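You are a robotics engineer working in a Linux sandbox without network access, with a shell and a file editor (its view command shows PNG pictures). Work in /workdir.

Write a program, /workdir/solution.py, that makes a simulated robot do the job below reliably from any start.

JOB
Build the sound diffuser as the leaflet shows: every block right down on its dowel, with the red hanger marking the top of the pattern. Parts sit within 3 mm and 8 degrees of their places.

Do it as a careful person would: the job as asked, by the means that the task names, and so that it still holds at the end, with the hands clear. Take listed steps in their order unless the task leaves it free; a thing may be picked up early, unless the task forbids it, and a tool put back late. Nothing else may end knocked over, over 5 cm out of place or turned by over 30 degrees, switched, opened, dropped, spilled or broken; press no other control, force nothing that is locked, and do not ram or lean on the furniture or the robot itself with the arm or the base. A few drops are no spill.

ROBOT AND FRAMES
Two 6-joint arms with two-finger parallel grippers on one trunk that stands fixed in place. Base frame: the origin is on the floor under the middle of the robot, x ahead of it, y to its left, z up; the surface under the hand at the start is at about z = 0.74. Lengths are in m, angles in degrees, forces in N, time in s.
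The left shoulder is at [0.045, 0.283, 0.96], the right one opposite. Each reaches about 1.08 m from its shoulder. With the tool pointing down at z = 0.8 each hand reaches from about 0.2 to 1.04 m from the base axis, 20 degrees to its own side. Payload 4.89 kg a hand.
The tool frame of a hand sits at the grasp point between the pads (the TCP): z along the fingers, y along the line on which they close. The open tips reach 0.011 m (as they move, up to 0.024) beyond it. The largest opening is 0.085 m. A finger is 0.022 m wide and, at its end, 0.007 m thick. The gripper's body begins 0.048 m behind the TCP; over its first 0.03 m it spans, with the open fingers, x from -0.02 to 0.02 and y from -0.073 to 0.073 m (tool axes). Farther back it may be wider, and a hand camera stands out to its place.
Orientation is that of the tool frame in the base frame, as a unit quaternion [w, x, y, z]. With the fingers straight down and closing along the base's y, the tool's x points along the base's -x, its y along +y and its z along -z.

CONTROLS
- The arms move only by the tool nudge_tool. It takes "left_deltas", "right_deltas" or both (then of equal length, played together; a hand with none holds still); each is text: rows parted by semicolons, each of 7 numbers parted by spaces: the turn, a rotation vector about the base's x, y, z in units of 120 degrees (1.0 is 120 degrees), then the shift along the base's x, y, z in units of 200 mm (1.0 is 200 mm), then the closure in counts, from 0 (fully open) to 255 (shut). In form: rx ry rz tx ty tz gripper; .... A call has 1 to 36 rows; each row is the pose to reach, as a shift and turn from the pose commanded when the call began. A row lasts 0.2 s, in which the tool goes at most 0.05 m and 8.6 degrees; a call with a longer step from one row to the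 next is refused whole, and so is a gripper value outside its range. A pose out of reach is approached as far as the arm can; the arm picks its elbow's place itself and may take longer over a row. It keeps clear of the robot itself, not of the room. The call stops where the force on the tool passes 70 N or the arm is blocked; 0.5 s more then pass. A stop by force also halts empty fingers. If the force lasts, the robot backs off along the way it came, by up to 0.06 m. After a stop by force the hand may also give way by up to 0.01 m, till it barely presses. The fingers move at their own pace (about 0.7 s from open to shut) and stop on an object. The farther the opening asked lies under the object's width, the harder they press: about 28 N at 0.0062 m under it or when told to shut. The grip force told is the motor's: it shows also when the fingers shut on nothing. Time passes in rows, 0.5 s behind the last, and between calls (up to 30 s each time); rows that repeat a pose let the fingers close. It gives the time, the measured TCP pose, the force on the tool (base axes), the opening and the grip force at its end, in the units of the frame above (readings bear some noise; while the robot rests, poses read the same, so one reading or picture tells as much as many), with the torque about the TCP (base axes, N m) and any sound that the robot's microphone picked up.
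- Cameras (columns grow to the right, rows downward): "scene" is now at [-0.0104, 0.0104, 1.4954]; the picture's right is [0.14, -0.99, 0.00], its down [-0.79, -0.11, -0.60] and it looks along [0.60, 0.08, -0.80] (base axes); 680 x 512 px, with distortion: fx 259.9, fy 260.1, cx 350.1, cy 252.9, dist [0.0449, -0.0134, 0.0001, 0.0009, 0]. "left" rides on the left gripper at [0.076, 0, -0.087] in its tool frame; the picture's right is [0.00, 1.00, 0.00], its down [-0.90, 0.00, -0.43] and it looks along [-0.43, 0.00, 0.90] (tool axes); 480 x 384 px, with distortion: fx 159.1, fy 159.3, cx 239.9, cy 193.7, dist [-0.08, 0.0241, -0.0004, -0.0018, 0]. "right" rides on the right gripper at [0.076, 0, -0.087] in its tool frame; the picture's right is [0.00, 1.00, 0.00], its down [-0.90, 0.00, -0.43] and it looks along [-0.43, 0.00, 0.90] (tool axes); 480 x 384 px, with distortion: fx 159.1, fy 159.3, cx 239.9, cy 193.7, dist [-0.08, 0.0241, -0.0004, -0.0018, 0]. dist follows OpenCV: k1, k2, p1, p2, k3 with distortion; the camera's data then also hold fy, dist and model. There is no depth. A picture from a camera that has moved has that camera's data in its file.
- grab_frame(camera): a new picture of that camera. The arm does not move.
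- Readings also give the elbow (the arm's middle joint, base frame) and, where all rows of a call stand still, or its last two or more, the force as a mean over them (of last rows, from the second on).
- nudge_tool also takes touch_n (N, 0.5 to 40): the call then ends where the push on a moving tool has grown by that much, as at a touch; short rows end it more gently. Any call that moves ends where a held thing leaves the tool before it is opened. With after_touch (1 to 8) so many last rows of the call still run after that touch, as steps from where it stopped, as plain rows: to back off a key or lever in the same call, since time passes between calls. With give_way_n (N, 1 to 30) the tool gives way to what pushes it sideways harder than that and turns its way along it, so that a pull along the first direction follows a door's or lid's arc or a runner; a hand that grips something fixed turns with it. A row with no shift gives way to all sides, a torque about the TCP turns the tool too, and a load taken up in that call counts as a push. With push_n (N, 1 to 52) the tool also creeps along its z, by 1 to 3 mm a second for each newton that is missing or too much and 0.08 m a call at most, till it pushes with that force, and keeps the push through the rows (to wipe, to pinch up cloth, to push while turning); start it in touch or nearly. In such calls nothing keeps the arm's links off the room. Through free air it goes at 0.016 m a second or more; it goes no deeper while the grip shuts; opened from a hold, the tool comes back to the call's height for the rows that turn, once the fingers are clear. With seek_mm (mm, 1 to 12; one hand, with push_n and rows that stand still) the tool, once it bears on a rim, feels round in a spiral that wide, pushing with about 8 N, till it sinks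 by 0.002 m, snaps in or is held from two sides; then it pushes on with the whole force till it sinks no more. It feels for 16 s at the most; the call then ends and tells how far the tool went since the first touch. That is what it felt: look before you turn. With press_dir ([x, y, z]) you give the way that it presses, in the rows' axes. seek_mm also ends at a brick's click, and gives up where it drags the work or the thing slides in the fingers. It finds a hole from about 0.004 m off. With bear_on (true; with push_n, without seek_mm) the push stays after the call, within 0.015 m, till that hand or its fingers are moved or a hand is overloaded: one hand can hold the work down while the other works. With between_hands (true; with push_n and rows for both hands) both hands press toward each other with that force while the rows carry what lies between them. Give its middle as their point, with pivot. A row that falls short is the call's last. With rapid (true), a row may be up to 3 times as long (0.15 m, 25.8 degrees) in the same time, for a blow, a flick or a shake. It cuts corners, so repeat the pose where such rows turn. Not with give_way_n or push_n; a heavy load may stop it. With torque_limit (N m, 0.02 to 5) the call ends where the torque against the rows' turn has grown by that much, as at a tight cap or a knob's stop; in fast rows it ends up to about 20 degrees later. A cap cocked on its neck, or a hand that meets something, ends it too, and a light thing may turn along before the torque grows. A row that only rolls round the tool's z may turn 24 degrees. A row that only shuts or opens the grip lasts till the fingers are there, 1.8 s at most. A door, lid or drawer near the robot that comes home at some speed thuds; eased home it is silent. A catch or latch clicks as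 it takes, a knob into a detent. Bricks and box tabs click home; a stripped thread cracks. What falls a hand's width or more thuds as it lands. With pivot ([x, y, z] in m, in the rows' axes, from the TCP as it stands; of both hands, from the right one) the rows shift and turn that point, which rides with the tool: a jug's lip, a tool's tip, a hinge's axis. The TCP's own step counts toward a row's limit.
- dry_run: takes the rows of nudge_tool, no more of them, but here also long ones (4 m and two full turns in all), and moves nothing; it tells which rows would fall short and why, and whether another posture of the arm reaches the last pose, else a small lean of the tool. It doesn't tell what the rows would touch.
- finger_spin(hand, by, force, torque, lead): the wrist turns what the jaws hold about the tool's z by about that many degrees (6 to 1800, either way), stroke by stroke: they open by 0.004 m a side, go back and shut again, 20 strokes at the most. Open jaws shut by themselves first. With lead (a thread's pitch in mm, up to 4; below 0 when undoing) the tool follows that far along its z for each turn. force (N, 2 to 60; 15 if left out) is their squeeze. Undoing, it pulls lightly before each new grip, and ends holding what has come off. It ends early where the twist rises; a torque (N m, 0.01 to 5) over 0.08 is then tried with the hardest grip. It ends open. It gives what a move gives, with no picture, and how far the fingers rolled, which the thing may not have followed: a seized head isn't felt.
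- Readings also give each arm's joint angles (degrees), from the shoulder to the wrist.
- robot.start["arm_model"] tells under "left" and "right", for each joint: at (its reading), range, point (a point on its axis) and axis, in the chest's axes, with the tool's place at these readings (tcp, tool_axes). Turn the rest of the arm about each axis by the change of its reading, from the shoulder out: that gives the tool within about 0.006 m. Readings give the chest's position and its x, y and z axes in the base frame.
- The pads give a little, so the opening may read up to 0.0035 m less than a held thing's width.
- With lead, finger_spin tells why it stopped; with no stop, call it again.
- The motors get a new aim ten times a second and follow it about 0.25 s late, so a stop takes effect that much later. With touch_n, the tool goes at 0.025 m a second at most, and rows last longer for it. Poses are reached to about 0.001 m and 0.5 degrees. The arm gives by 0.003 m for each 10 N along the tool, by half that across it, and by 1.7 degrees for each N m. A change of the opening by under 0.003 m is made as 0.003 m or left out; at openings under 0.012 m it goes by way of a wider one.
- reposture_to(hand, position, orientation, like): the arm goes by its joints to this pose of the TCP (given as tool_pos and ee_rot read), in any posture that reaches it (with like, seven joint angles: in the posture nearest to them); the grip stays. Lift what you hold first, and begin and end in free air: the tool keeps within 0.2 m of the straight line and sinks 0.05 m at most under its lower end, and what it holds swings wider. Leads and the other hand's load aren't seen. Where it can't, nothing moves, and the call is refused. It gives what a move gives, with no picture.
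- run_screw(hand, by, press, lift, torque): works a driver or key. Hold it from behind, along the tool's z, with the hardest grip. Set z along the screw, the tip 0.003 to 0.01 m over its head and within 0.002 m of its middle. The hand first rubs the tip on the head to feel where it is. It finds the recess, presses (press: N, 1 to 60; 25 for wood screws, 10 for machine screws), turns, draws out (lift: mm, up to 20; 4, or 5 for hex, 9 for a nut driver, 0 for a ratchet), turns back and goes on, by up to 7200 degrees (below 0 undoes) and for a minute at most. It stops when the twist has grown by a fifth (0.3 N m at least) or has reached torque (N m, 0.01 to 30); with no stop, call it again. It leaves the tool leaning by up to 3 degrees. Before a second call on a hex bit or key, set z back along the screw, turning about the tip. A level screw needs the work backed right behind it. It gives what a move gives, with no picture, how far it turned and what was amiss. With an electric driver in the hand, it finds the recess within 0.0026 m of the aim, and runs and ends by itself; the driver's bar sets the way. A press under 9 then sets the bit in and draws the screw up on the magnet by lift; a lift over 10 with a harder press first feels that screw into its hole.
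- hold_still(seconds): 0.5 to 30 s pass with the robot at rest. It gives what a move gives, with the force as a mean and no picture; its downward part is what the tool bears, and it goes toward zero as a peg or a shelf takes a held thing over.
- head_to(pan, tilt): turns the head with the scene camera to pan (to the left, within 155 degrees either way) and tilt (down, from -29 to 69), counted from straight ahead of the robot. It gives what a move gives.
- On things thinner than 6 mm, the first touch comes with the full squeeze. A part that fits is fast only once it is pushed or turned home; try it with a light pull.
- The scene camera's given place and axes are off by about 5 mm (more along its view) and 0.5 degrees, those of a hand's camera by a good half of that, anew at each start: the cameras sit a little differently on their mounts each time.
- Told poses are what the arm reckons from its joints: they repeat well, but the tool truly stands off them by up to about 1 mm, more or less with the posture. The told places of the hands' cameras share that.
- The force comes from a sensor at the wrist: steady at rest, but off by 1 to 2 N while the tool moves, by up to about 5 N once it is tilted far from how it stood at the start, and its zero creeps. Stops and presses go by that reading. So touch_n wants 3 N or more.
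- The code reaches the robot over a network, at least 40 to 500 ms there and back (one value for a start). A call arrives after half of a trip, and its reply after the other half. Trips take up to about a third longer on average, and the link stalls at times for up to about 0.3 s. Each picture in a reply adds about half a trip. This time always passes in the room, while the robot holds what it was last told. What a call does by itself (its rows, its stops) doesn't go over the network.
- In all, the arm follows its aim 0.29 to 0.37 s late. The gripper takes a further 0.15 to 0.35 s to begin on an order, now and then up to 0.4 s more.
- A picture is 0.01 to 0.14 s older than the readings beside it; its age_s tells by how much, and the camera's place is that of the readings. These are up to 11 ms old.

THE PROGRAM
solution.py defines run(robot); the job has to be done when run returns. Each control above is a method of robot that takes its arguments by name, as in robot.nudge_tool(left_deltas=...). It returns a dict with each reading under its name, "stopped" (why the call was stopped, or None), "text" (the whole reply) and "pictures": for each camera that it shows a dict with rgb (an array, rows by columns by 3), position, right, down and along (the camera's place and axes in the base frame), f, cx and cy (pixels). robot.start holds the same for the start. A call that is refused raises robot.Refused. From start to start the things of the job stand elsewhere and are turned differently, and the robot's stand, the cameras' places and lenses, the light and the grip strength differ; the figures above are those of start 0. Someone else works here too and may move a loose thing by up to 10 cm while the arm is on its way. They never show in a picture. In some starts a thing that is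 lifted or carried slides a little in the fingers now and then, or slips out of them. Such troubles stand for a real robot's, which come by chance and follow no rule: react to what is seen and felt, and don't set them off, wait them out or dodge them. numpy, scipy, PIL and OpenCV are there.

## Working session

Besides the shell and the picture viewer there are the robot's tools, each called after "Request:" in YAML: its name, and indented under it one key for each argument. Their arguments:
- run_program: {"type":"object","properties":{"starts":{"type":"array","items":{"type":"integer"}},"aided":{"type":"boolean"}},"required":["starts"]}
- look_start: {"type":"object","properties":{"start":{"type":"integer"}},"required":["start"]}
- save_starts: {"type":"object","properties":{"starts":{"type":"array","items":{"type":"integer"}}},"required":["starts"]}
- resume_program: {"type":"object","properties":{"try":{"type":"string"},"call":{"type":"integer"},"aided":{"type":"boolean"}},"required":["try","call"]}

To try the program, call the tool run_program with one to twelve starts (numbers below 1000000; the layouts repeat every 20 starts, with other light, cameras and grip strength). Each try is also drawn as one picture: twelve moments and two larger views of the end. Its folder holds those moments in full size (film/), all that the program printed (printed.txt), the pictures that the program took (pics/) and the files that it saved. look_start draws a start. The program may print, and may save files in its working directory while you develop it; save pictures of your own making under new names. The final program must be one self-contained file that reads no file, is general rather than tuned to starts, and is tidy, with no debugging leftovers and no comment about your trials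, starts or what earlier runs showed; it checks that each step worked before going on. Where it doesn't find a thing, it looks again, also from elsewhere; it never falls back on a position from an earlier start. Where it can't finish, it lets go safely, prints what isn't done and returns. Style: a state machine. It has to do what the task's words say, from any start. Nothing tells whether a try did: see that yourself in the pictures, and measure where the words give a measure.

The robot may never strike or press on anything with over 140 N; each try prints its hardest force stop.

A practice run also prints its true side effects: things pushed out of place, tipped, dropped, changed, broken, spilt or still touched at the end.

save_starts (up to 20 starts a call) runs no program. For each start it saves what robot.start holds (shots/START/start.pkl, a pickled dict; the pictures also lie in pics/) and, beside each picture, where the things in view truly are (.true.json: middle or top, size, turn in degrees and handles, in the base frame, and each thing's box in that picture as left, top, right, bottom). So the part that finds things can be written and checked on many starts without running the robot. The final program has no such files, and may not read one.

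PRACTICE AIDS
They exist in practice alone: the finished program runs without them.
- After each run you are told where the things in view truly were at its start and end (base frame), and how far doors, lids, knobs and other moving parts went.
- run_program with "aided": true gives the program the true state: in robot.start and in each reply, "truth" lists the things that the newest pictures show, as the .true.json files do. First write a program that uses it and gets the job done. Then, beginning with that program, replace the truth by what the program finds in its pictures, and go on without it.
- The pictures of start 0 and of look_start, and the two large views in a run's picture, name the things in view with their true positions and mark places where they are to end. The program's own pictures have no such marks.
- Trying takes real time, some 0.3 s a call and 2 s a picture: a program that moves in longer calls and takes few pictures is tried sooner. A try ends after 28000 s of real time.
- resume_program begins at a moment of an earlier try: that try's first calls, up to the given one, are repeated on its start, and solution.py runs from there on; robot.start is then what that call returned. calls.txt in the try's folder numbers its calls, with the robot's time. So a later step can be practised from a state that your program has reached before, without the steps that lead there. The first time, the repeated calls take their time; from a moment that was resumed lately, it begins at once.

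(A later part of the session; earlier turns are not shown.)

View /workdir/pics/all.png

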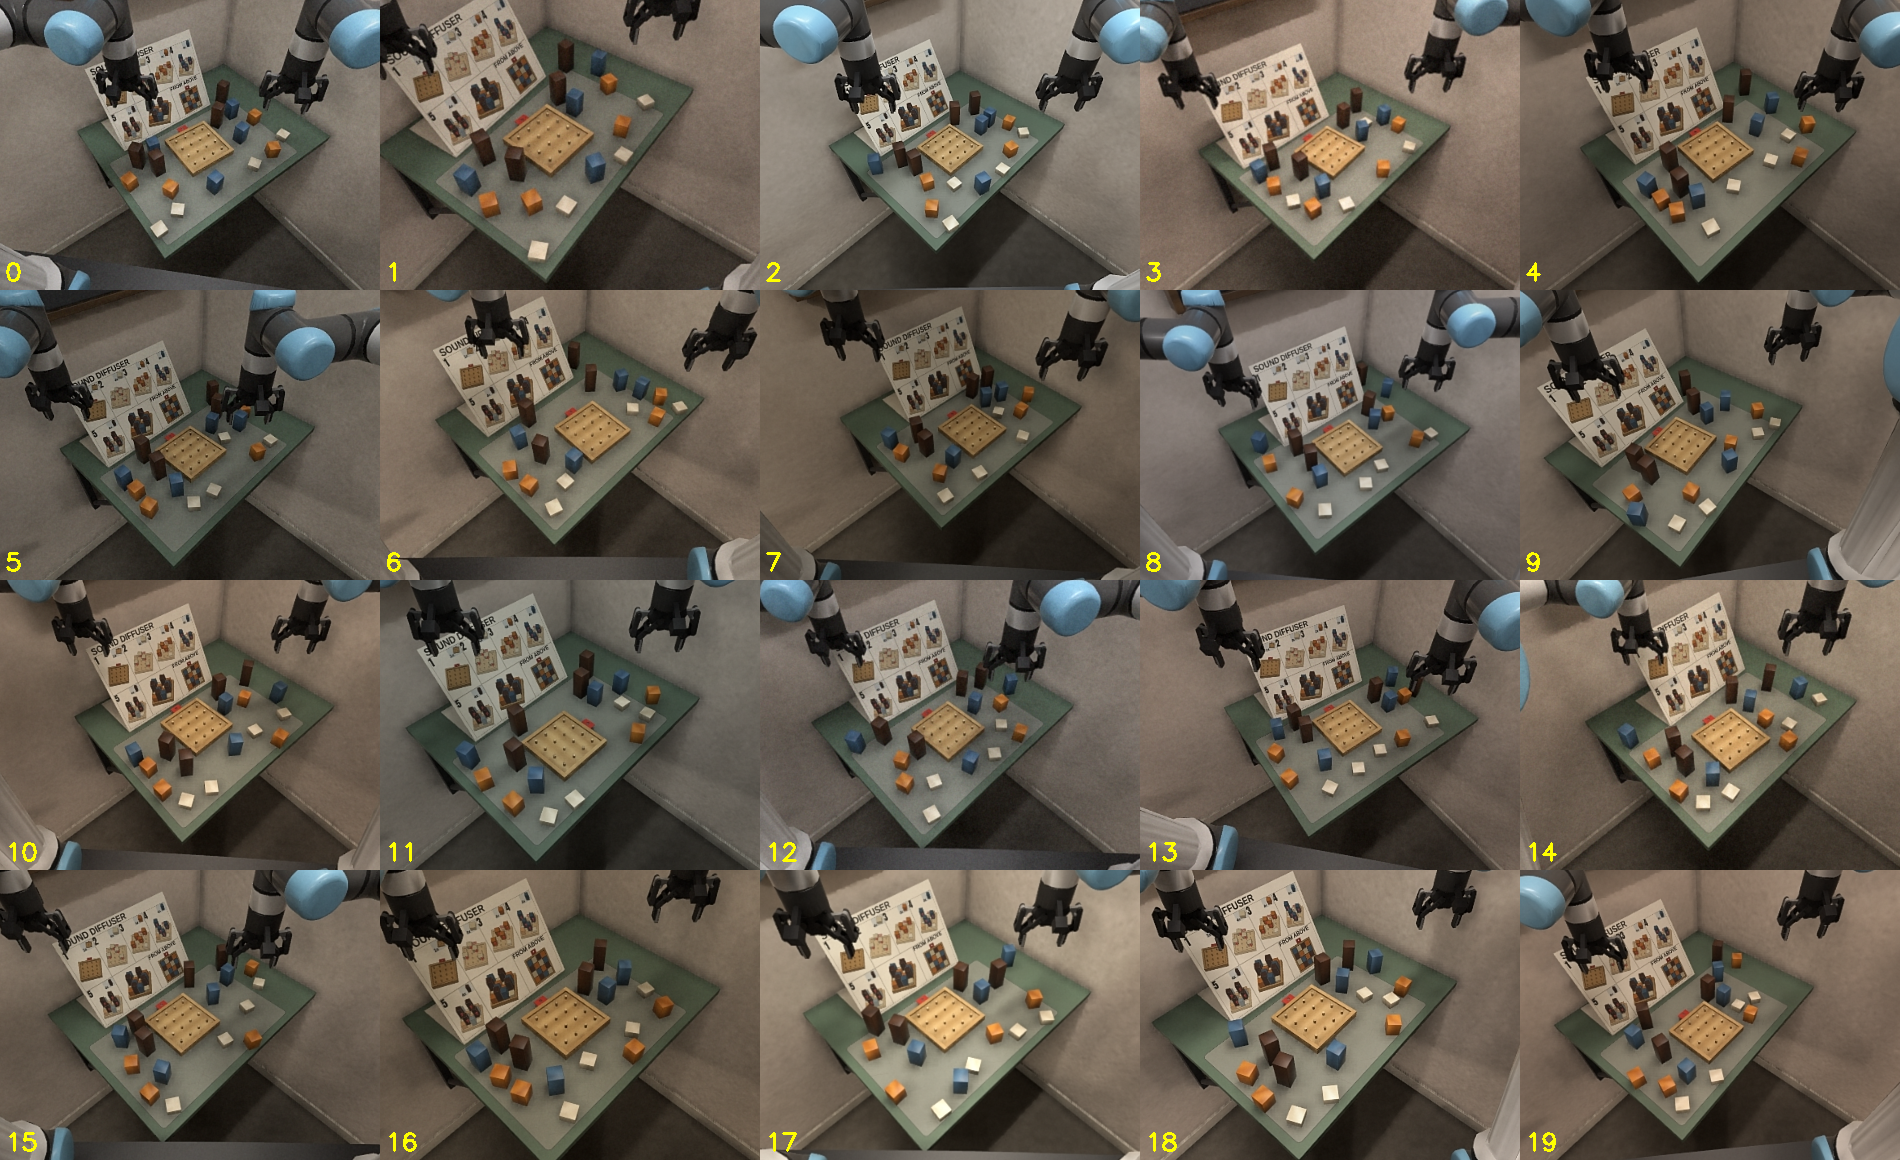

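```bash
cd /workdir; python3 -c "
import cv2, numpy as np
a=cv2.imread('shots/16/pics/000_scene.png')[90:260,170:370]
b=cv2.imread('shots/18/pics/000_scene.png')[90:260,170:370]
cv2.imwrite('pics/l.png',cv2.resize(np.hstack([a,b]),None,fx=4,fy=4,interpolation=cv2.INTER_CUBIC))
"
python3 - <<E
import pickle,numpy as np
for s in range(20):
    d=pickle.load(open(f'/workdir/shots/{s}/start.pkl','rb'))
    p=d['pictures']
    print(s,d['left_tool_pos'],d['right_tool_pos'],d['chest position'],d['head pan, tilt'],p['scene']['position'],p['scene']['f'],p['left']['f'],p['right']['f'],p['left']['dist'],p['left']['rgb'].shape,p['left']['model'])
E
```

```text
0 [0.508, 0.2367, 1.0307] [0.5369, -0.1613, 1.0445] [-0.0001, 0.0, 0.96] [7.8, 53.0] [-0.0104  0.0104  1.4954] 259.9 159.1 159.1 [-0.08    0.0241 -0.0004 -0.0018  0.    ] (384, 480, 3) radial
1 [0.6111, 0.2356, 1.0407] [0.6101, -0.2894, 1.0733] [0.0001, -0.0001, 0.96] [-8.7, 52.8] [-0.0104 -0.0116  1.4956] 340.5 159.1 159.1 [-0.08    0.0241 -0.0004 -0.0018  0.    ] (384, 480, 3) radial
2 [0.5283, 0.1884, 1.0753] [0.5423, -0.3038, 1.0613] [0.0001, 0.0001, 0.96] [-1.1, 50.3] [-0.0054 -0.0015  1.4969] 259.6 159.1 159.1 [-0.08    0.0241 -0.0004 -0.0018  0.    ] (384, 480, 3) radial
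3 [0.6947, 0.3588, 1.0119] [0.6906, -0.2887, 1.0545] [0.0001, -0.0, 0.9602] [-1.8, 46.9] [-0.0039 -0.0026  1.5037] 290.1 159.1 159.1 [-0.08    0.0241 -0.0004 -0.0018  0.    ] (384, 480, 3) radial
4 [0.5765, 0.2294, 1.0509] [0.5664, -0.2581, 1.0119] [-0.0001, 0.0001, 0.9599] [2.1, 51.2] [-0.0079  0.0029  1.4978] 283.9 159.1 159.1 [-0.08    0.0241 -0.0004 -0.0018  0.    ] (384, 480, 3) radial
5 [0.5649, 0.3095, 1.026] [0.5379, -0.1567, 1.0327] [-0.0, 0.0, 0.96] [-0.7, 47.7] [-4.6000e-03 -9.0000e-04  1.5026e+00] 279.0 159.1 159.1 [-0.08    0.0241 -0.0004 -0.0018  0.    ] (384, 480, 3) radial
6 [0.6151, 0.1738, 1.0378] [0.568, -0.346, 1.0364] [-0.0001, 0.0001, 0.9601] [0.4, 55.3] [-1.2100e-02  5.0000e-04  1.4924e+00] 275.5 159.1 159.1 [-0.08    0.0241 -0.0004 -0.0018  0.    ] (384, 480, 3) radial
7 [0.6098, 0.2714, 1.0889] [0.559, -0.2569, 1.0831] [0.0, -0.0, 0.9599] [2.1, 52.9] [-0.0096  0.0028  1.4955] 262.0 159.1 159.1 [-0.08    0.0241 -0.0004 -0.0018  0.    ] (384, 480, 3) radial
8 [0.563, 0.3302, 0.9873] [0.681, -0.1988, 0.9999] [-0.0001, -0.0, 0.9601] [5.2, 50.9] [-0.0079  0.0071  1.4982] 269.8 159.1 159.1 [-0.08    0.0241 -0.0004 -0.0018  0.    ] (384, 480, 3) radial
9 [0.5317, 0.1758, 1.0743] [0.648, -0.3413, 1.0422] [0.0001, 0.0001, 0.9601] [-9.0, 52.1] [-0.0098 -0.0121  1.4966] 269.4 159.1 159.1 [-0.08    0.0241 -0.0004 -0.0018  0.    ] (384, 480, 3) radial
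10 [0.6384, 0.3265, 1.0311] [0.7042, -0.2617, 1.0152] [0.0, -0.0001, 0.96] [3.5, 53.9] [-0.0108  0.0046  1.4942] 267.4 159.1 159.1 [-0.08    0.0241 -0.0004 -0.0018  0.    ] (384, 480, 3) radial
11 [0.609, 0.241, 1.0776] [0.634, -0.2286, 1.0585] [-0.0001, -0.0, 0.96] [-1.6, 51.2] [-0.0079 -0.0022  1.4978] 312.5 159.1 159.1 [-0.08    0.0241 -0.0004 -0.0018  0.    ] (384, 480, 3) radial
12 [0.6244, 0.3159, 0.9976] [0.5405, -0.1481, 1.0294] [0.0001, -0.0001, 0.96] [0.9, 54.3] [-1.1100e-02  1.2000e-03  1.4936e+00] 265.4 159.1 159.1 [-0.08    0.0241 -0.0004 -0.0018  0.    ] (384, 480, 3) radial
13 [0.4965, 0.3301, 1.0833] [0.5374, -0.1587, 1.0424] [-0.0, 0.0, 0.9598] [9.0, 52.8] [-0.0106  0.012   1.4955] 261.8 159.1 159.1 [-0.08    0.0241 -0.0004 -0.0018  0.    ] (384, 480, 3) radial
14 [0.6863, 0.1887, 0.9951] [0.5957, -0.2286, 1.0912] [0.0, 0.0001, 0.9601] [0.2, 51.8] [-8.5000e-03  3.0000e-04  1.4969e+00] 290.2 159.1 159.1 [-0.08    0.0241 -0.0004 -0.0018  0.    ] (384, 480, 3) radial
15 [0.5559, 0.3589, 1.0678] [0.5377, -0.1582, 1.0361] [0.0, -0.0, 0.9601] [0.1, 53.8] [-1.0600e-02  2.0000e-04  1.4943e+00] 272.2 159.1 159.1 [-0.08    0.0241 -0.0004 -0.0018  0.    ] (384, 480, 3) radial
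16 [0.5704, 0.2787, 1.0355] [0.6844, -0.2684, 1.0487] [0.0, -0.0, 0.96] [-1.0, 52.1] [-8.8000e-03 -1.4000e-03  1.4966e+00] 330.3 159.1 159.1 [-0.08    0.0241 -0.0004 -0.0018  0.    ] (384, 480, 3) radial
17 [0.4891, 0.2736, 1.0913] [0.6074, -0.2101, 1.0344] [-0.0, -0.0, 0.96] [0.7, 54.3] [-1.1100e-02  9.0000e-04  1.4936e+00] 291.9 159.1 159.1 [-0.08    0.0241 -0.0004 -0.0018  0.    ] (384, 480, 3) radial
18 [0.6326, 0.244, 1.0191] [0.7165, -0.3566, 0.996] [0.0, 0.0, 0.9601] [-4.6, 52.6] [-0.0096 -0.0062  1.4958] 316.9 159.1 159.1 [-0.08    0.0241 -0.0004 -0.0018  0.    ] (384, 480, 3) radial
19 [0.5988, 0.2173, 1.0136] [0.5973, -0.3138, 1.0875] [0.0, -0.0001, 0.9601] [-5.6, 52.9] [-0.01   -0.0074  1.4955] 267.7 159.1 159.1 [-0.08    0.0241 -0.0004 -0.0018  0.    ] (384, 480, 3) radial
```

View /workdir/pics/l.png

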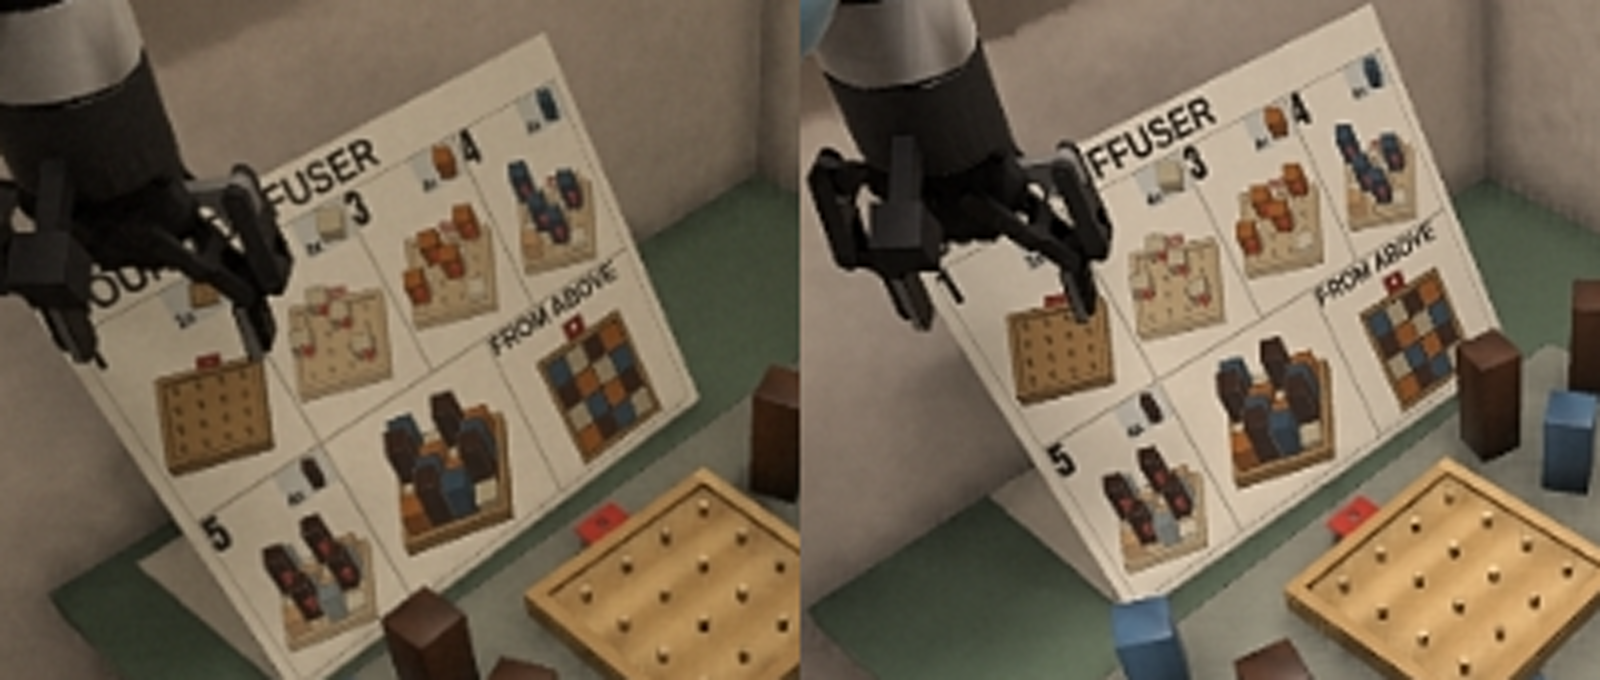

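```bash
cd /workdir; mkdir -p dev; cat > dev/common.py <<'E'
import pickle, json, numpy as np, cv2
def load(s): return pickle.load(open(f'/workdir/shots/{s}/start.pkl','rb'))
def truth(s):
    th={}
    for c in ['scene','left','right']:
        for t in json.load(open(f'/workdir/shots/{s}/pics/000_{c}.true.json'))['things']:
            th[(t['name'],tuple(t['centre']))]=t
    return list(th.values())
def proj(p,X):
    R=np.array([p['right'],p['down'],p['along']]); c=(np.asarray(X)-p['position'])@R.T
    x=c[...,0]/c[...,2]; y=c[...,1]/c[...,2]; k1,k2,p1,p2,k3=p['dist']; r=x*x+y*y
    g=1+k1*r+k2*r*r+k3*r**3
    return np.stack([p['f']*(x*g+2*p1*x*y+p2*(r+2*x*x))+p['cx'],p['fy']*(y*g+p1*(r+2*y*y)+2*p2*x*y)+p['cy']],-1)
def ray(p,uv):
    K=np.array([[p['f'],0,p['cx']],[0,p['fy'],p['cy']],[0,0,1]])
    n=cv2.undistortPointsIter(np.asarray(uv,float).reshape(-1,1,2),K,np.asarray(p['dist'],float),None,None,(3,50,1e-9)).reshape(-1,2)
    R=np.array([p['right'],p['down'],p['along']])
    return np.c_[n,np.ones(len(n))]@R
def onz(p,uv,z):
    d=ray(p,uv); return p['position']+d*((z-p['position'][2])/d[:,2])[:,None]
E
python3 - <<'E'
import sys; sys.path.insert(0,'dev')
from common import *
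from scipy.optimize import least_squares
# leaflet corners in start 16 (from the enlarged picture)
p=load(16)['pictures']['scene']
uv=np.array([[543,33],[700,397],[290,685]])/4+[170,90]-0.375
print(onz(p,uv[1:],0.74))
B=onz(p,uv[1:],0.74); u=(B[0]-B[1]); print(np.linalg.norm(u),np.degrees(np.arctan2(u[1],u[0]))); u/=np.linalg.norm(u)
d=ray(p,uv[:1])[0]; t=((B[0]-p['position'])@u)/(d@u); T=p['position']+t*d; print(T,T-B[0],np.linalg.norm(T-B[0]))
print(onz(p,np.array([[138,562]])/4+[170,90],0.74))
ims=[]
for s in range(20):
    p=load(s)['pictures']['scene']
    g=np.mgrid[0:300,0:380].astype(float)
    v=(T-B[0])/np.linalg.norm(T-B[0])
    b=[t for t in truth(s) if 'board' in t['name']][0]['centre']
    o=B[0]+np.array([b[0]-0.627,b[1]-0.002,0])*0.5
    X=o+u*((g[1]-290)*0.001)[...,None]+v*((250-g[0])*0.001)[...,None]
    m=proj(p,X).astype(np.float32)
    a=cv2.remap(p['rgb'][...,::-1],m[...,0],m[...,1],cv2.INTER_CUBIC); a=cv2.convertScaleAbs(a,alpha=1.4)
    cv2.putText(a,str(s),(5,280),0,0.8,(0,255,255),2); ims.append(a)
cv2.imwrite('pics/all.png',np.vstack([np.hstack(ims[i*5:i*5+5]) for i in range(4)]))
E
```

```text
[[0.85834848 0.00195856 0.74      ]
 [0.55783663 0.29530651 0.74      ]]
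0.41995284343931794 -44.30885742766657
[0.96848088 0.11478053 0.99683809] [0.1101324  0.11282196 0.25683809] 0.301369781993067
[[0.67530258 0.42971696 0.74      ]]
```

View /workdir/pics/all.png

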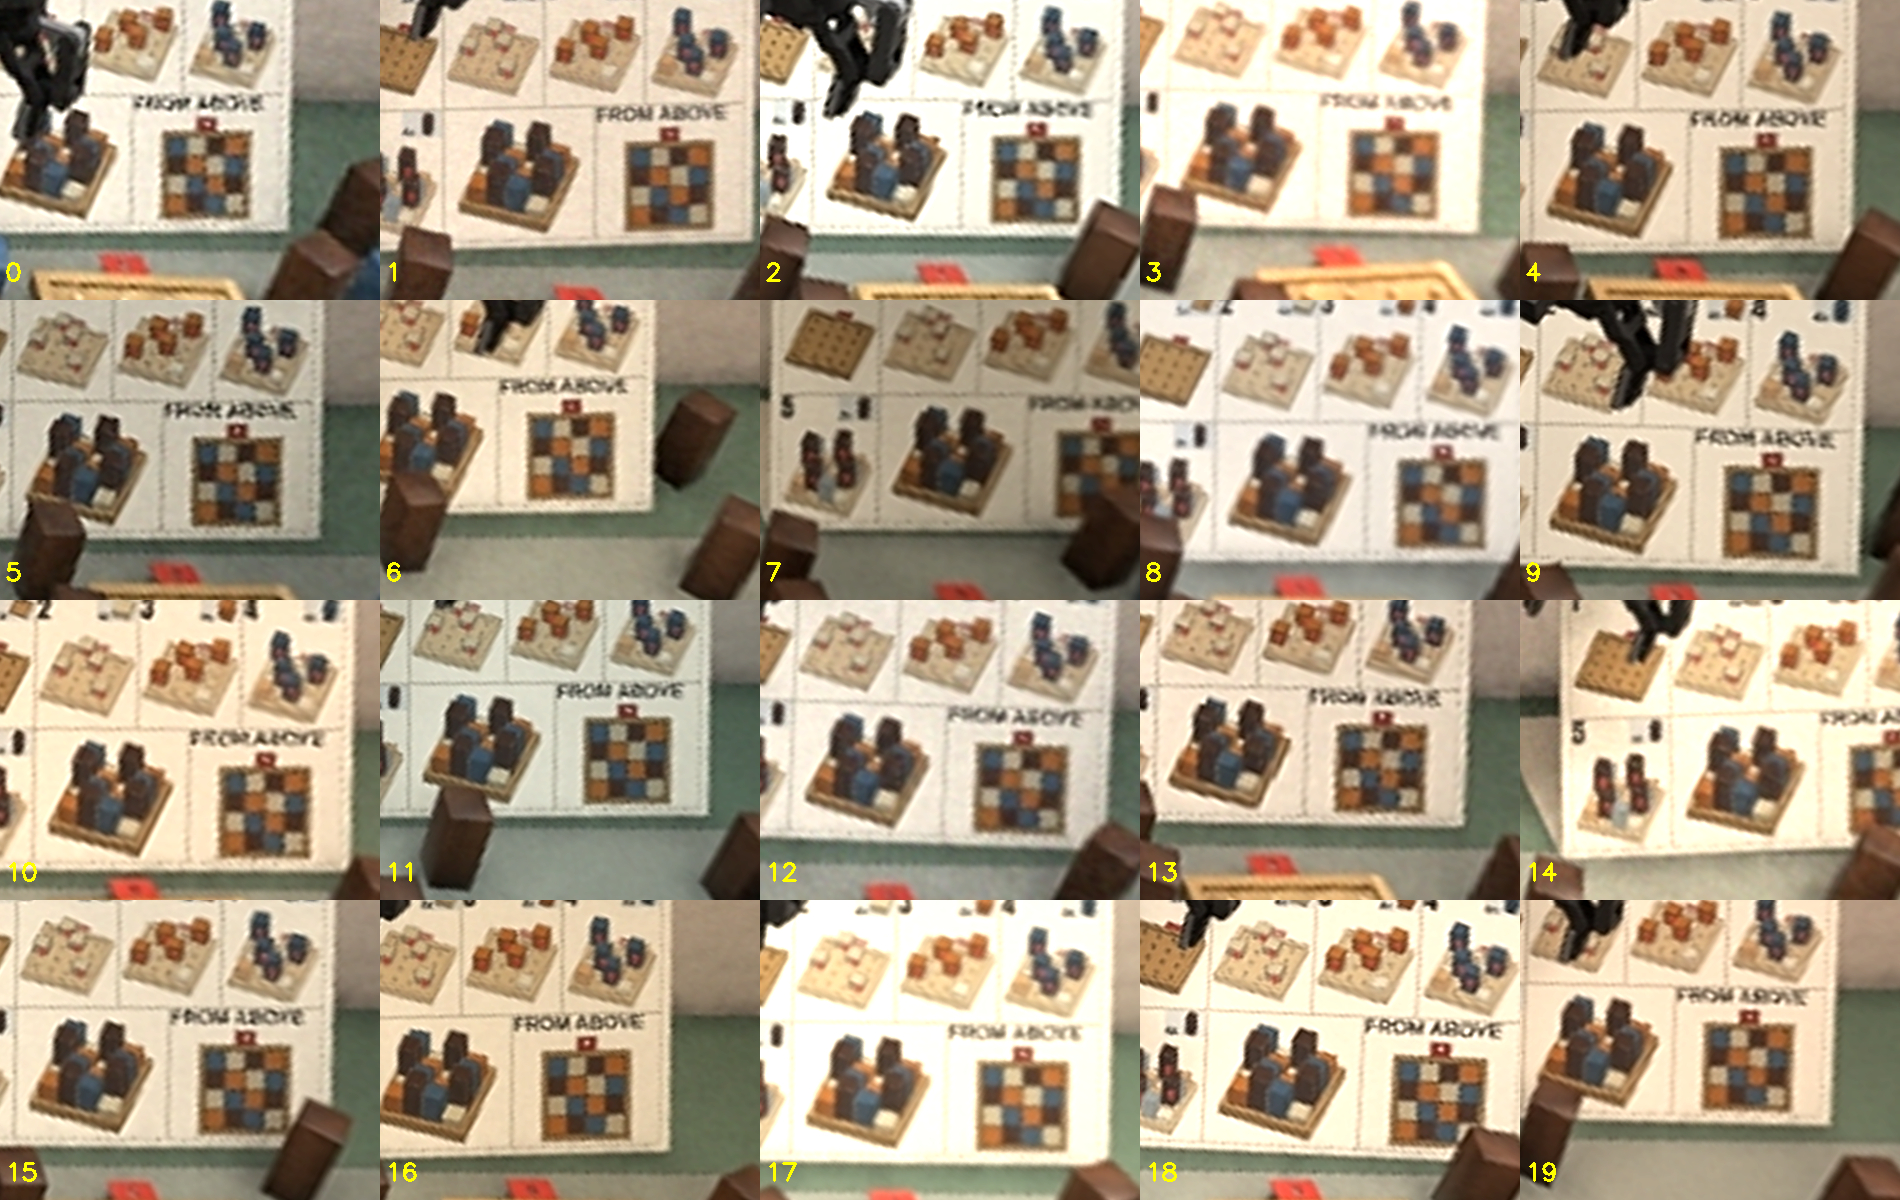

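```bash
cd /workdir; python3 - <<'E'
import sys; sys.path.insert(0,'dev')
from common import *
L=np.array([0.06,0.42]);R=np.array([0.06,-0.42])
for s in range(20):
    th=truth(s); b=th[0]; assert 'board' in b['name']
    P=np.array([t['centre'][:2] for t in th[1:]]); H=np.array([t['size'][2] for t in th[1:]])
    dl=np.linalg.norm(P-L,axis=1); dr=np.linalg.norm(P-R,axis=1)
    o=np.argsort(-dr)[:4]
    c=np.array(b['centre'][:2])
    D=np.linalg.norm(P[:,None]-P[None],axis=2)+np.eye(len(P))
    print(s,'board',np.linalg.norm(c-R).round(3),np.linalg.norm(c-L).round(3),'far',[(int(H[i]*1000),float(dr[i].round(2)),float(dl[i].round(2))) for i in o], 'minR',dr.min().round(2))
    print('     nearest taller', [(int(H[i]*1000),int(H[j]*1000),int(D[i,j]*1000)) for i in range(15) for j in range(15) if H[j]>=H[i]+0.04 and D[i,j]<0.1])
E
```

```text
0 board 0.752 0.67 far [(75, 0.85, 0.89), (100, 0.82, 0.49), (75, 0.82, 0.55), (100, 0.82, 0.81)] minR 0.57
     nearest taller [(50, 100, 92)]
1 board 0.701 0.746 far [(75, 0.88, 1.09), (100, 0.81, 0.91), (50, 0.78, 1.03), (100, 0.77, 0.61)] minR 0.5
     nearest taller []
2 board 0.758 0.759 far [(100, 0.88, 0.91), (75, 0.86, 0.55), (100, 0.82, 0.61), (75, 0.81, 0.98)] minR 0.51
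     nearest taller [(25, 75, 96), (50, 100, 81)]
3 board 0.818 0.823 far [(100, 0.92, 0.99), (75, 0.89, 1.09), (25, 0.89, 1.03), (100, 0.88, 0.68)] minR 0.58
     nearest taller [(25, 75, 92), (25, 75, 78), (25, 75, 76), (25, 100, 89)]
4 board 0.73 0.714 far [(100, 0.84, 0.88), (75, 0.83, 1.02), (100, 0.77, 0.58), (75, 0.75, 0.46)] minR 0.52
     nearest taller [(25, 75, 96), (50, 100, 87), (50, 100, 70)]
5 board 0.758 0.759 far [(100, 0.89, 1.0), (50, 0.86, 1.06), (100, 0.83, 0.66), (75, 0.82, 0.91)] minR 0.56
     nearest taller [(25, 75, 73), (25, 75, 97), (25, 75, 76)]
6 board 0.645 0.729 far [(100, 0.83, 0.9), (100, 0.81, 0.64), (75, 0.79, 0.97), (75, 0.76, 0.54)] minR 0.52
     nearest taller [(25, 75, 66), (25, 75, 91)]
7 board 0.721 0.769 far [(100, 0.9, 0.94), (75, 0.85, 0.56), (75, 0.84, 1.0), (75, 0.83, 0.93)] minR 0.53
     nearest taller [(25, 75, 79), (50, 100, 88), (50, 100, 99)]
8 board 0.729 0.71 far [(75, 0.94, 1.07), (75, 0.91, 0.55), (100, 0.85, 0.92), (50, 0.83, 0.49)] minR 0.55
     nearest taller [(50, 100, 82)]
9 board 0.713 0.703 far [(100, 0.82, 0.89), (75, 0.77, 0.96), (100, 0.75, 0.56), (75, 0.75, 0.86)] minR 0.47
     nearest taller [(50, 100, 86)]
10 board 0.722 0.69 far [(100, 0.81, 0.87), (75, 0.75, 0.45), (50, 0.74, 0.9), (75, 0.73, 1.01)] minR 0.49
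     nearest taller [(25, 75, 91), (50, 100, 86)]
11 board 0.679 0.69 far [(100, 0.85, 0.9), (75, 0.85, 0.5), (100, 0.82, 0.66), (75, 0.81, 1.0)] minR 0.52
     nearest taller [(25, 75, 93), (25, 75, 81)]
12 board 0.688 0.66 far [(75, 0.86, 0.45), (100, 0.81, 0.85), (100, 0.81, 0.51), (75, 0.76, 0.98)] minR 0.5
     nearest taller [(25, 75, 95), (50, 100, 63)]
13 board 0.748 0.672 far [(75, 0.9, 0.99), (75, 0.86, 0.5), (100, 0.86, 0.57), (100, 0.83, 0.86)] minR 0.57
     nearest taller [(25, 75, 92)]
14 board 0.656 0.726 far [(75, 0.86, 0.55), (100, 0.81, 0.88), (75, 0.76, 1.06), (50, 0.75, 0.51)] minR 0.49
     nearest taller [(25, 75, 70), (25, 75, 80), (25, 75, 84), (50, 100, 89), (50, 100, 80)]
15 board 0.691 0.641 far [(100, 0.83, 0.82), (50, 0.79, 1.01), (75, 0.78, 0.47), (75, 0.77, 0.91)] minR 0.48
     nearest taller [(25, 75, 99), (50, 100, 75)]
16 board 0.707 0.704 far [(100, 0.78, 0.85), (75, 0.77, 0.96), (75, 0.77, 0.47), (100, 0.76, 0.54)] minR 0.49
     nearest taller [(25, 75, 85), (25, 75, 80), (50, 100, 73)]
17 board 0.711 0.654 far [(75, 0.84, 1.01), (100, 0.83, 0.51), (100, 0.79, 0.81), (50, 0.78, 0.43)] minR 0.5
     nearest taller [(25, 75, 73), (25, 75, 86), (50, 100, 96), (50, 100, 90)]
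18 board 0.707 0.713 far [(100, 0.82, 0.87), (75, 0.8, 1.01), (75, 0.8, 0.54), (75, 0.75, 0.87)] minR 0.48
     nearest taller [(25, 75, 81), (50, 100, 82), (50, 100, 99), (50, 100, 84)]
19 board 0.634 0.694 far [(50, 0.88, 1.07), (75, 0.83, 0.95), (100, 0.8, 0.62), (75, 0.77, 0.54)] minR 0.47
     nearest taller [(25, 75, 88), (25, 75, 62), (25, 75, 94)]
```

Request:
look_start:
  start: 8

```text
clock: 0.0
left_tool_pos: [0.563, 0.3302, 0.9873]
left_ee_rot: [0.0, 0.0, 1.0, 0.0]
left_contact_force: [0.0, 0.0, 0.0]
left_ft_torque: [0.0, 0.0, 0.0]
left_finger_gap: 0.0851
left_gripper_force: 0.1
left_joint angles: [-5.1, 4.5, 0.0, 108.8, 113.2, 90.0, -5.1]
left_elbow: [0.0939, 0.4161, 1.3842]
right_tool_pos: [0.681, -0.1988, 0.9999]
right_ee_rot: [0.0, -0.001, 1.0, 0.0]
right_contact_force: [0.0, 0.0, 0.0]
right_ft_torque: [0.0, 0.0, 0.0]
right_finger_gap: 0.0851
right_gripper_force: 0.1
right_joint angles: [7.9, 23.4, 0.0, 82.7, 106.1, 90.0, 7.8]
right_elbow: [0.2261, -0.39, 1.35]
chest position: [-0.0001, -0.0, 0.9601]
chest axes: [[1.0, 0.0, 0.0], [0.0, 1.0, 0.0], [0.0, 0.0, 1.0]]
head pan, tilt: [5.2, 50.9]
pictures: runs/002_start8/pics/000_scene.png, runs/002_start8/pics/000_right.png, runs/002_start8/pics/000_left.png
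```

View /workdir/runs/002_start8/pics/000_right.png

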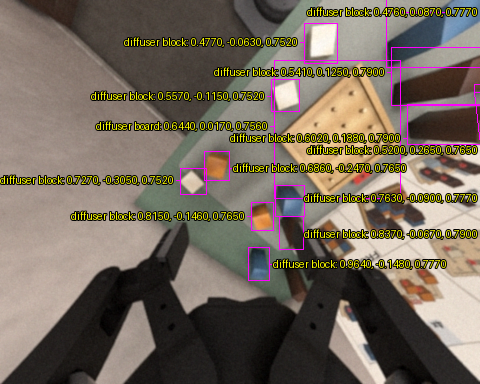

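```bash
cd /workdir; cat > dev/lib0.py <<'E'
import numpy as np, pickle, time
from scipy.spatial.transform import Rotation as Rot
def q2R(q): return Rot.from_quat([q[1],q[2],q[3],q[0]]).as_matrix()
R0=np.diag([-1.,1,-1])
def down(yaw,pitch=0):
    return Rot.from_euler('z',yaw,degrees=True).as_matrix()@R0@Rot.from_euler('y',pitch,degrees=True).as_matrix()
class Bot:
    def __init__(s,robot):
        s.r=robot; s.last=robot.start; s.grip={'left':0,'right':0}; s.log=[]
    def pose(s,h): return np.array(s.last[h+'_tool_pos']),q2R(s.last[h+'_ee_rot'])
    def keep(s,tag,rep):
        s.log.append((tag,rep)); 
        if 'left_tool_pos' in rep: s.last=rep
        return rep
    def move(s,h,p=None,R=None,g=None,step=0.045,hold=0,tag='',**kw):
        p0,Rr=s.pose(h)
        if p is None: p=p0
        if R is None: R=Rr
        if g is not None: s.grip[h]=g
        d=np.array(p)-p0; w=Rot.from_matrix(R@Rr.T).as_rotvec(degrees=True)
        n=int(max(1,np.ceil(np.linalg.norm(d)/step),np.ceil(np.linalg.norm(w)/8)))
        rows=[np.r_[w*k/n/120,d*k/n/0.2] for k in range(1,n+1)]; rows+=[rows[-1]]*hold
        t='; '.join(' '.join('%.5f'%x for x in r)+' %d'%s.grip[h] for r in rows)
        t0=time.time()
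        rep=s.r.nudge_tool(**{h+'_deltas':t},**kw); s.keep(tag,rep)
        p1,R1=s.pose(h)
        print(tag,'t',rep['clock'],'rt %.1f'%(time.time()-t0),'err',((p1-p)*1000).round(1),Rot.from_matrix(R1@R.T).as_rotvec(degrees=True).round(2),'F',rep[h+'_contact_force'],'T',rep[h+'_ft_torque'],'gap',rep[h+'_finger_gap'],rep[h+'_gripper_force'],'stop',rep['stopped'],list(rep.get('pictures',{})))
        return rep
    def look(s,c,tag=''):
        t0=time.time(); rep=s.r.grab_frame(camera=c); s.keep(tag,rep); print('look',c,tag,'rt %.1f'%(time.time()-t0)); return rep
    def save(s): pickle.dump(s.log,open('log.pkl','wb'))
E
cat dev/lib0.py > solution.py; cat >> solution.py <<'E'
def run(robot):
    b=Bot(robot); th=robot.start['truth']; print(th[:2])
    th=th['things'] if isinstance(th,dict) else th
    bd=[t for t in th if 'board' in t['name']][0]; c=np.array(bd['centre'])
    rep=b.move('left',[0.35,0.42,1.1],tag='leftaway'); print(rep['text']); print([k for k in rep])
    rep=b.look('scene','scene0'); print(rep['text']); print([k for k in rep])
    for yaw in [43]:
        u=np.array([np.cos(np.radians(yaw)),np.sin(np.radians(yaw)),0])
        for z in [1.05,0.95,0.88]:
            b.move('right',np.r_[c[:2],z]+u*0.0,down(yaw),tag=f'over{z}')
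            b.look('right',f'over{z}')
    b.move('right',np.r_[c[:2],0.9],down(-47),tag='turn'); b.look('right','turn')
    b.move('right',np.r_[c[:2],0.9],down(-137),tag='turn2'); b.look('right','turn2')
    b.move('right',np.r_[c[:2],0.9],down(-47),tag='turn')
    b.move('right',np.r_[c[:2],0.9],down(43),tag='turn')
    b.move('right',np.r_[c[:2],0.9],down(133),tag='turn3'); b.look('right','turn3')
    b.look('scene','scene1')
    for pan in [-50,50]:
        rep=robot.head_to(pan=pan,tilt=25); b.keep(f'head{pan}',rep); print(rep['text'],list(rep.get('pictures',{})))
    print(robot.dry_run(right_deltas='0 0 0 3 0 0 0')['text'])
    b.save()
E
```

```text
(no output)
```

Request:
run_program:
  starts: [0]
  aided: true

```text
start 0: the program ran to its end; ended at 34 s after 20 calls; force stops 0; side effects: none; picture: runs/003_start0/film.png
truly, at the start (base frame, m): diffuser board middle [0.631, 0.07, 0.756], turned -47.0 degrees; diffuser block middle [0.354, 0.096, 0.752], turned -179.0 degrees; diffuser block middle [0.724, -0.252, 0.752], turned 57.0 degrees; diffuser block middle [0.568, -0.143, 0.752], turned 162.0 degrees; diffuser block middle [0.284, 0.14, 0.752], turned 45.0 degrees; diffuser block middle [0.636, -0.207, 0.765], turned -77.0 degrees; diffuser block middle [0.42, 0.13, 0.765], turned 156.0 degrees; diffuser block middle [0.798, -0.142, 0.765], turned -42.0 degrees; diffuser block middle [0.429, 0.269, 0.765], turned -127.0 degrees; diffuser block middle [0.457, -0.011, 0.777], turned -37.0 degrees; diffuser block middle [0.691, -0.09, 0.777], turned -127.0 degrees; diffuser block middle [0.82, -0.05, 0.777], turned -51.0 degrees; diffuser block middle [0.575, 0.22, 0.777], turned -56.0 degrees; diffuser block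 middle [0.5, 0.19, 0.79], turned -46.0 degrees; diffuser block middle [0.521, 0.263, 0.79], turned -99.0 degrees; diffuser block middle [0.761, 0.005, 0.79], turned -112.0 degrees
truly, at the end (base frame, m): diffuser board middle [0.631, 0.07, 0.756], turned -47.0 degrees; diffuser block middle [0.354, 0.096, 0.752], turned -179.0 degrees; diffuser block middle [0.724, -0.252, 0.752], turned 57.0 degrees; diffuser block middle [0.568, -0.143, 0.752], turned 162.0 degrees; diffuser block middle [0.284, 0.14, 0.752], turned 45.0 degrees; diffuser block middle [0.636, -0.207, 0.765], turned -77.0 degrees; diffuser block middle [0.42, 0.13, 0.765], turned 156.0 degrees; diffuser block middle [0.798, -0.142, 0.765], turned -42.0 degrees; diffuser block middle [0.429, 0.269, 0.765], turned -127.0 degrees; diffuser block middle [0.457, -0.011, 0.777], turned -37.0 degrees; diffuser block middle [0.691, -0.09, 0.777], turned -127.0 degrees; diffuser block middle [0.82, -0.05, 0.777], turned -51.0 degrees; diffuser block middle [0.575, 0.22, 0.777], turned -56.0 degrees; diffuser block middle [0.5, 0.19, 0.79], turned -46.0 degrees; diffuser block middle [0.521, 0.263, 0.79], turned -99.0 degrees; diffuser block middle [0.761, 0.005, 0.79], turned -112.0 degrees
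 T [0.0, 0.02, -0.04] gap 0.0853 0.0 stop None []
look right over0.88 rt 0.6
turn t 13.1 rt 2.0 err [-0.2  0.1  0.1] [-0.16  0.2   0.23] F [0.4, 0.0, -0.5] T [0.01, 0.07, -0.01] gap 0.0853 0.1 stop None []
look right turn rt 0.9
turn2 t 17.1 rt 1.5 err [ 0.5  0.  -0.4] [ 0.19 -0.17 -0.29] F [-0.1, 0.2, -0.2] T [-0.05, -0.01, -0.02] gap 0.0853 0.2 stop None []
look right turn2 rt 0.8
turn t 21.1 rt 2.0 err [-0.5  0.   0.2] [-0.09 -0.21  0.08] F [-0.4, -0.1, -0.2] T [0.03, -0.05, -0.02] gap 0.0853 0.0 stop None []
turn t 24.5 rt 1.7 err [ 0.4 -0.5 -0.1] [-0.15  0.06  0.18] F [-0.2, -0.1, -0.3] T [0.01, -0.04, -0.03] gap 0.0853 0.0 stop None []
turn3 t 27.9 rt 1.5 err [-0.2  0.2 -0.1] [ 0.    0.   -0.13] F [0.1, -0.3, 0.1] T [0.02, 0.05, -0.02] gap 0.0853 0.1 stop None []
look right turn3 rt 1.1
look scene scene1 rt 0.8
clock: 31.2
left_tool_pos: [0.3501, 0.4199, 1.0998]
left_ee_rot: [0.0, 0.0, 1.0, -0.001]
left_contact_force: [0.0, -0.1, -0.1]
left_ft_torque: [0.02, 0.01, -0.01]
left_finger_gap: 0.0853
left_gripper_force: 0.2
left_joint angles: [-27.5, -33.4, 0.0, 119.4, 86.0, 90.0, -27.5]
left_elbow: [-0.1441, 0.3061, 1.315]
right_tool_pos: [0.6308, 0.0702, 0.9]
right_ee_rot: [0.0, 0.916, -0.4, 0.0]
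right_contact_force: [0.0, -0.4, 0.1]
right_ft_torque: [0.05, 0.03, -0.02]
right_finger_gap: 0.0853
right_gripper_force: 0.1
right_joint angles: [30.4, 40.4, 0.0, 70.9, 111.2, 90.0, -102.4]
right_elbow: [0.294, -0.2748, 1.2839]
chest position: [-0.0001, 0.0, 0.96]
chest axes: [[1.0, 0.0, 0.0], [0.0, 1.0, 0.0], [0.0, 0.0, 1.0]]
head pan, tilt: [-50.1, 25.0] []
clock: 33.8
left_tool_pos: [0.3501, 0.4199, 1.0998]
left_ee_rot: [0.0, 0.0, 1.0, -0.001]
left_contact_force: [-0.1, -0.3, -0.1]
left_ft_torque: [0.04, 0.0, -0.01]
left_finger_gap: 0.0853
left_gripper_force: 0.0
left_joint angles: [-27.5, -33.4, 0.0, 119.4, 86.0, 90.0, -27.5]
left_elbow: [-0.1441, 0.3061, 1.315]
right_tool_pos: [0.6308, 0.0702, 0.9]
right_ee_rot: [0.0, 0.916, -0.4, 0.0]
right_contact_force: [0.2, -0.4, 0.0]
right_ft_torque: [0.05, 0.06, -0.02]
right_finger_gap: 0.0853
right_gripper_force: 0.1
right_joint angles: [30.4, 40.4, 0.0, 70.9, 111.2, 90.0, -102.4]
right_elbow: [0.294, -0.2748, 1.2839]
chest position: [-0.0001, 0.0, 0.96]
chest axes: [[1.0, 0.0, 0.0], [0.0, 1.0, 0.0], [0.0, 0.0, 1.0]]
head pan, tilt: [50.1, 25.0] []
right hand would fall short: row 1 (row 1: joint 3 at its end (1 is at the shoulder); short by 0.407 m and 0.0 degrees; no clear posture reaches the last pose from here)
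```

```bash
cd /workdir/runs/003_start0; ls . pics; cat calls.txt | cut -c1-150; head -c 5000 printed.txt | grep -v joint; python3 - <<'E'
import cv2,glob,numpy as np
f=sorted(glob.glob('pics/*right.png')); print(f)
ims=[cv2.imread(x) for x in f[-6:]]
cv2.imwrite('/workdir/pics/a.png',cv2.resize(np.vstack([np.hstack(ims[:3]),np.hstack(ims[3:])]),None,fx=1.3,fy=1.3,interpolation=cv2.INTER_CUBIC))
E
```

```text
.:
calls.txt
film
film.png
log.pkl
pics
printed.txt
solution.py

pics:
000_left.json
000_left.png
000_right.json
000_right.png
000_scene.json
000_scene.png
002_scene.json
002_scene.png
004_right.json
004_right.png
006_right.json
006_right.png
009_right.json
009_right.png
012_right.json
012_right.png
014_right.json
014_right.png
020_right.json
020_right.png
021_scene.json
021_scene.png
1 2.0 s nudge_tool
2 2.5 s grab_frame
3 4.9 s nudge_tool
4 5.3 s grab_frame
5 7.1 s nudge_tool
6 7.5 s grab_frame
7 9.1 s nudge_tool
8 9.5 s grab_frame
9 13.1 s nudge_tool
10 13.5 s grab_frame
11 17.1 s nudge_tool
12 17.5 s grab_frame
13 21.1 s nudge_tool
14 24.5 s nudge_tool
15 27.9 s nudge_tool
16 28.3 s grab_frame
17 28.9 s grab_frame
18 31.2 s head_to
19 33.8 s head_to
20 34.1 s dry_run
[{'name': 'diffuser board', 'centre': [0.631, 0.07, 0.756], 'size': [0.185, 0.213, 0.033], 'yaw': -47.0, 'tilt': 0, 'foot_top_z': [0.74, 0.773]}, {'name': 'diffuser block', 'centre': [0.354, 0.096, 0.752], 'size': [0.039, 0.039, 0.025], 'yaw': -179.0, 'tilt': 0, 'foot_top_z': [0.74, 0.765]}]
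leftaway t 2.0 rt 1.7 err [ 0.1  0.  -0.4] [-0.23 -0.34  0.  ] F [-0.1, -0.4, 0.3] T [0.08, -0.02, 0.0] gap 0.0853 0.1 stop None []
clock: 2.0
left_tool_pos: [0.3501, 0.42, 1.0996]
left_ee_rot: [0.003, 0.0, 1.0, -0.002]
left_contact_force: [-0.1, -0.4, 0.3]
left_ft_torque: [0.08, -0.02, 0.0]
left_finger_gap: 0.0853
left_gripper_force: 0.1
left_elbow: [-0.1451, 0.3041, 1.3139]
right_tool_pos: [0.5369, -0.1612, 1.0445]
right_ee_rot: [0.0, 0.0, 1.0, 0.0]
right_contact_force: [0.2, 0.0, 0.1]
right_ft_torque: [0.01, 0.02, 0.01]
right_finger_gap: 0.0853
right_gripper_force: 0.2
right_elbow: [0.1019, -0.402, 1.383]
chest position: [-0.0001, 0.0, 0.96]
chest axes: [[1.0, 0.0001, 0.0], [-0.0001, 1.0, -0.0001], [0.0, 0.0001, 1.0]]
head pan, tilt: [7.8, 53.0]
look scene scene0 rt 1.1
taken
['stopped', 'text', 'taken', 'truth', 'pictures']
over1.05 t 4.9 rt 1.1 err [0.1 0.1 0. ] [-0.4   0.09  0.07] F [0.2, -0.6, 0.1] T [0.07, 0.02, 0.0] gap 0.0853 0.1 stop None []
look right over1.05 rt 0.7
over0.95 t 7.1 rt 1.0 err [ 0.  -0.1  0.3] [ 0.36  0.02 -0.08] F [0.2, -0.4, 0.5] T [0.03, 0.05, 0.0] gap 0.0853 0.1 stop None []
look right over0.95 rt 0.6
over0.88 t 9.1 rt 0.8 err [ 0.   0.  -0.2] [ 0.36  0.02 -0.08] F [0.0, -0.1, 0.5] T [0.0, 0.02, -0.04] gap 0.0853 0.0 stop None []
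look right over0.88 rt 0.6
turn t 13.1 rt 2.0 err [-0.2  0.1  0.1] [-0.16  0.2   0.23] F [0.4, 0.0, -0.5] T [0.01, 0.07, -0.01] gap 0.0853 0.1 stop None []
look right turn rt 0.9
turn2 t 17.1 rt 1.5 err [ 0.5  0.  -0.4] [ 0.19 -0.17 -0.29] F [-0.1, 0.2, -0.2] T [-0.05, -0.01, -0.02] gap 0.0853 0.2 stop None []
look right turn2 rt 0.8
turn t 21.1 rt 2.0 err [-0.5  0.   0.2] [-0.09 -0.21  0.08] F [-0.4, -0.1, -0.2] T [0.03, -0.05, -0.02] gap 0.0853 0.0 stop None []
turn t 24.5 rt 1.7 err [ 0.4 -0.5 -0.1] [-0.15  0.06  0.18] F [-0.2, -0.1, -0.3] T [0.01, -0.04, -0.03] gap 0.0853 0.0 stop None []
turn3 t 27.9 rt 1.5 err [-0.2  0.2 -0.1] [ 0.    0.   -0.13] F [0.1, -0.3, 0.1] T [0.02, 0.05, -0.02] gap 0.0853 0.1 stop None []
look right turn3 rt 1.1
look scene scene1 rt 0.8
clock: 31.2
left_tool_pos: [0.3501, 0.4199, 1.0998]
left_ee_rot: [0.0, 0.0, 1.0, -0.001]
left_contact_force: [0.0, -0.1, -0.1]
left_ft_torque: [0.02, 0.01, -0.01]
left_finger_gap: 0.0853
left_gripper_force: 0.2
left_elbow: [-0.1441, 0.3061, 1.315]
right_tool_pos: [0.6308, 0.0702, 0.9]
right_ee_rot: [0.0, 0.916, -0.4, 0.0]
right_contact_force: [0.0, -0.4, 0.1]
right_ft_torque: [0.05, 0.03, -0.02]
right_finger_gap: 0.0853
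right_gripper_force: 0.1
right_elbow: [0.294, -0.2748, 1.2839]
chest position: [-0.0001, 0.0, 0.96]
chest axes: [[1.0, 0.0, 0.0], [0.0, 1.0, 0.0], [0.0, 0.0, 1.0]]
head pan, tilt: [-50.1, 25.0] []
clock: 33.8
left_tool_pos: [0.3501, 0.4199, 1.0998]
left_ee_rot: [0.0, 0.0, 1.0, -0.001]
left_contact_force: [-0.1, -0.3, -0.1]
left_ft_torque: [0.04, 0.0, -0.01]
left_finger_gap: 0.0853
left_gripper_force: 0.0
left_elbow: [-0.1441, 0.3061, 1.315]
right_tool_pos: [0.6308, 0.0702, 0.9]
right_ee_rot: [0.0, 0.916, -0.4, 0.0]
right_contact_force: [0.2, -0.4, 0.0]
right_ft_torque: [0.05, 0.06, -0.02]
right_finger_gap: 0.0853
right_gripper_force: 0.1
right_elbow: [0.294, -0.2748, 1.2839]
chest position: [-0.0001, 0.0, 0.96]
chest axes: [[1.0, 0.0, 0.0], [0.0, 1.0, 0.0], [0.0, 0.0, 1.0]]
head pan, tilt: [50.1, 25.0] []
['pics/000_right.png', 'pics/004_right.png', 'pics/006_right.png', 'pics/009_right.png', 'pics/012_right.png', 'pics/014_right.png', 'pics/020_right.png']
```

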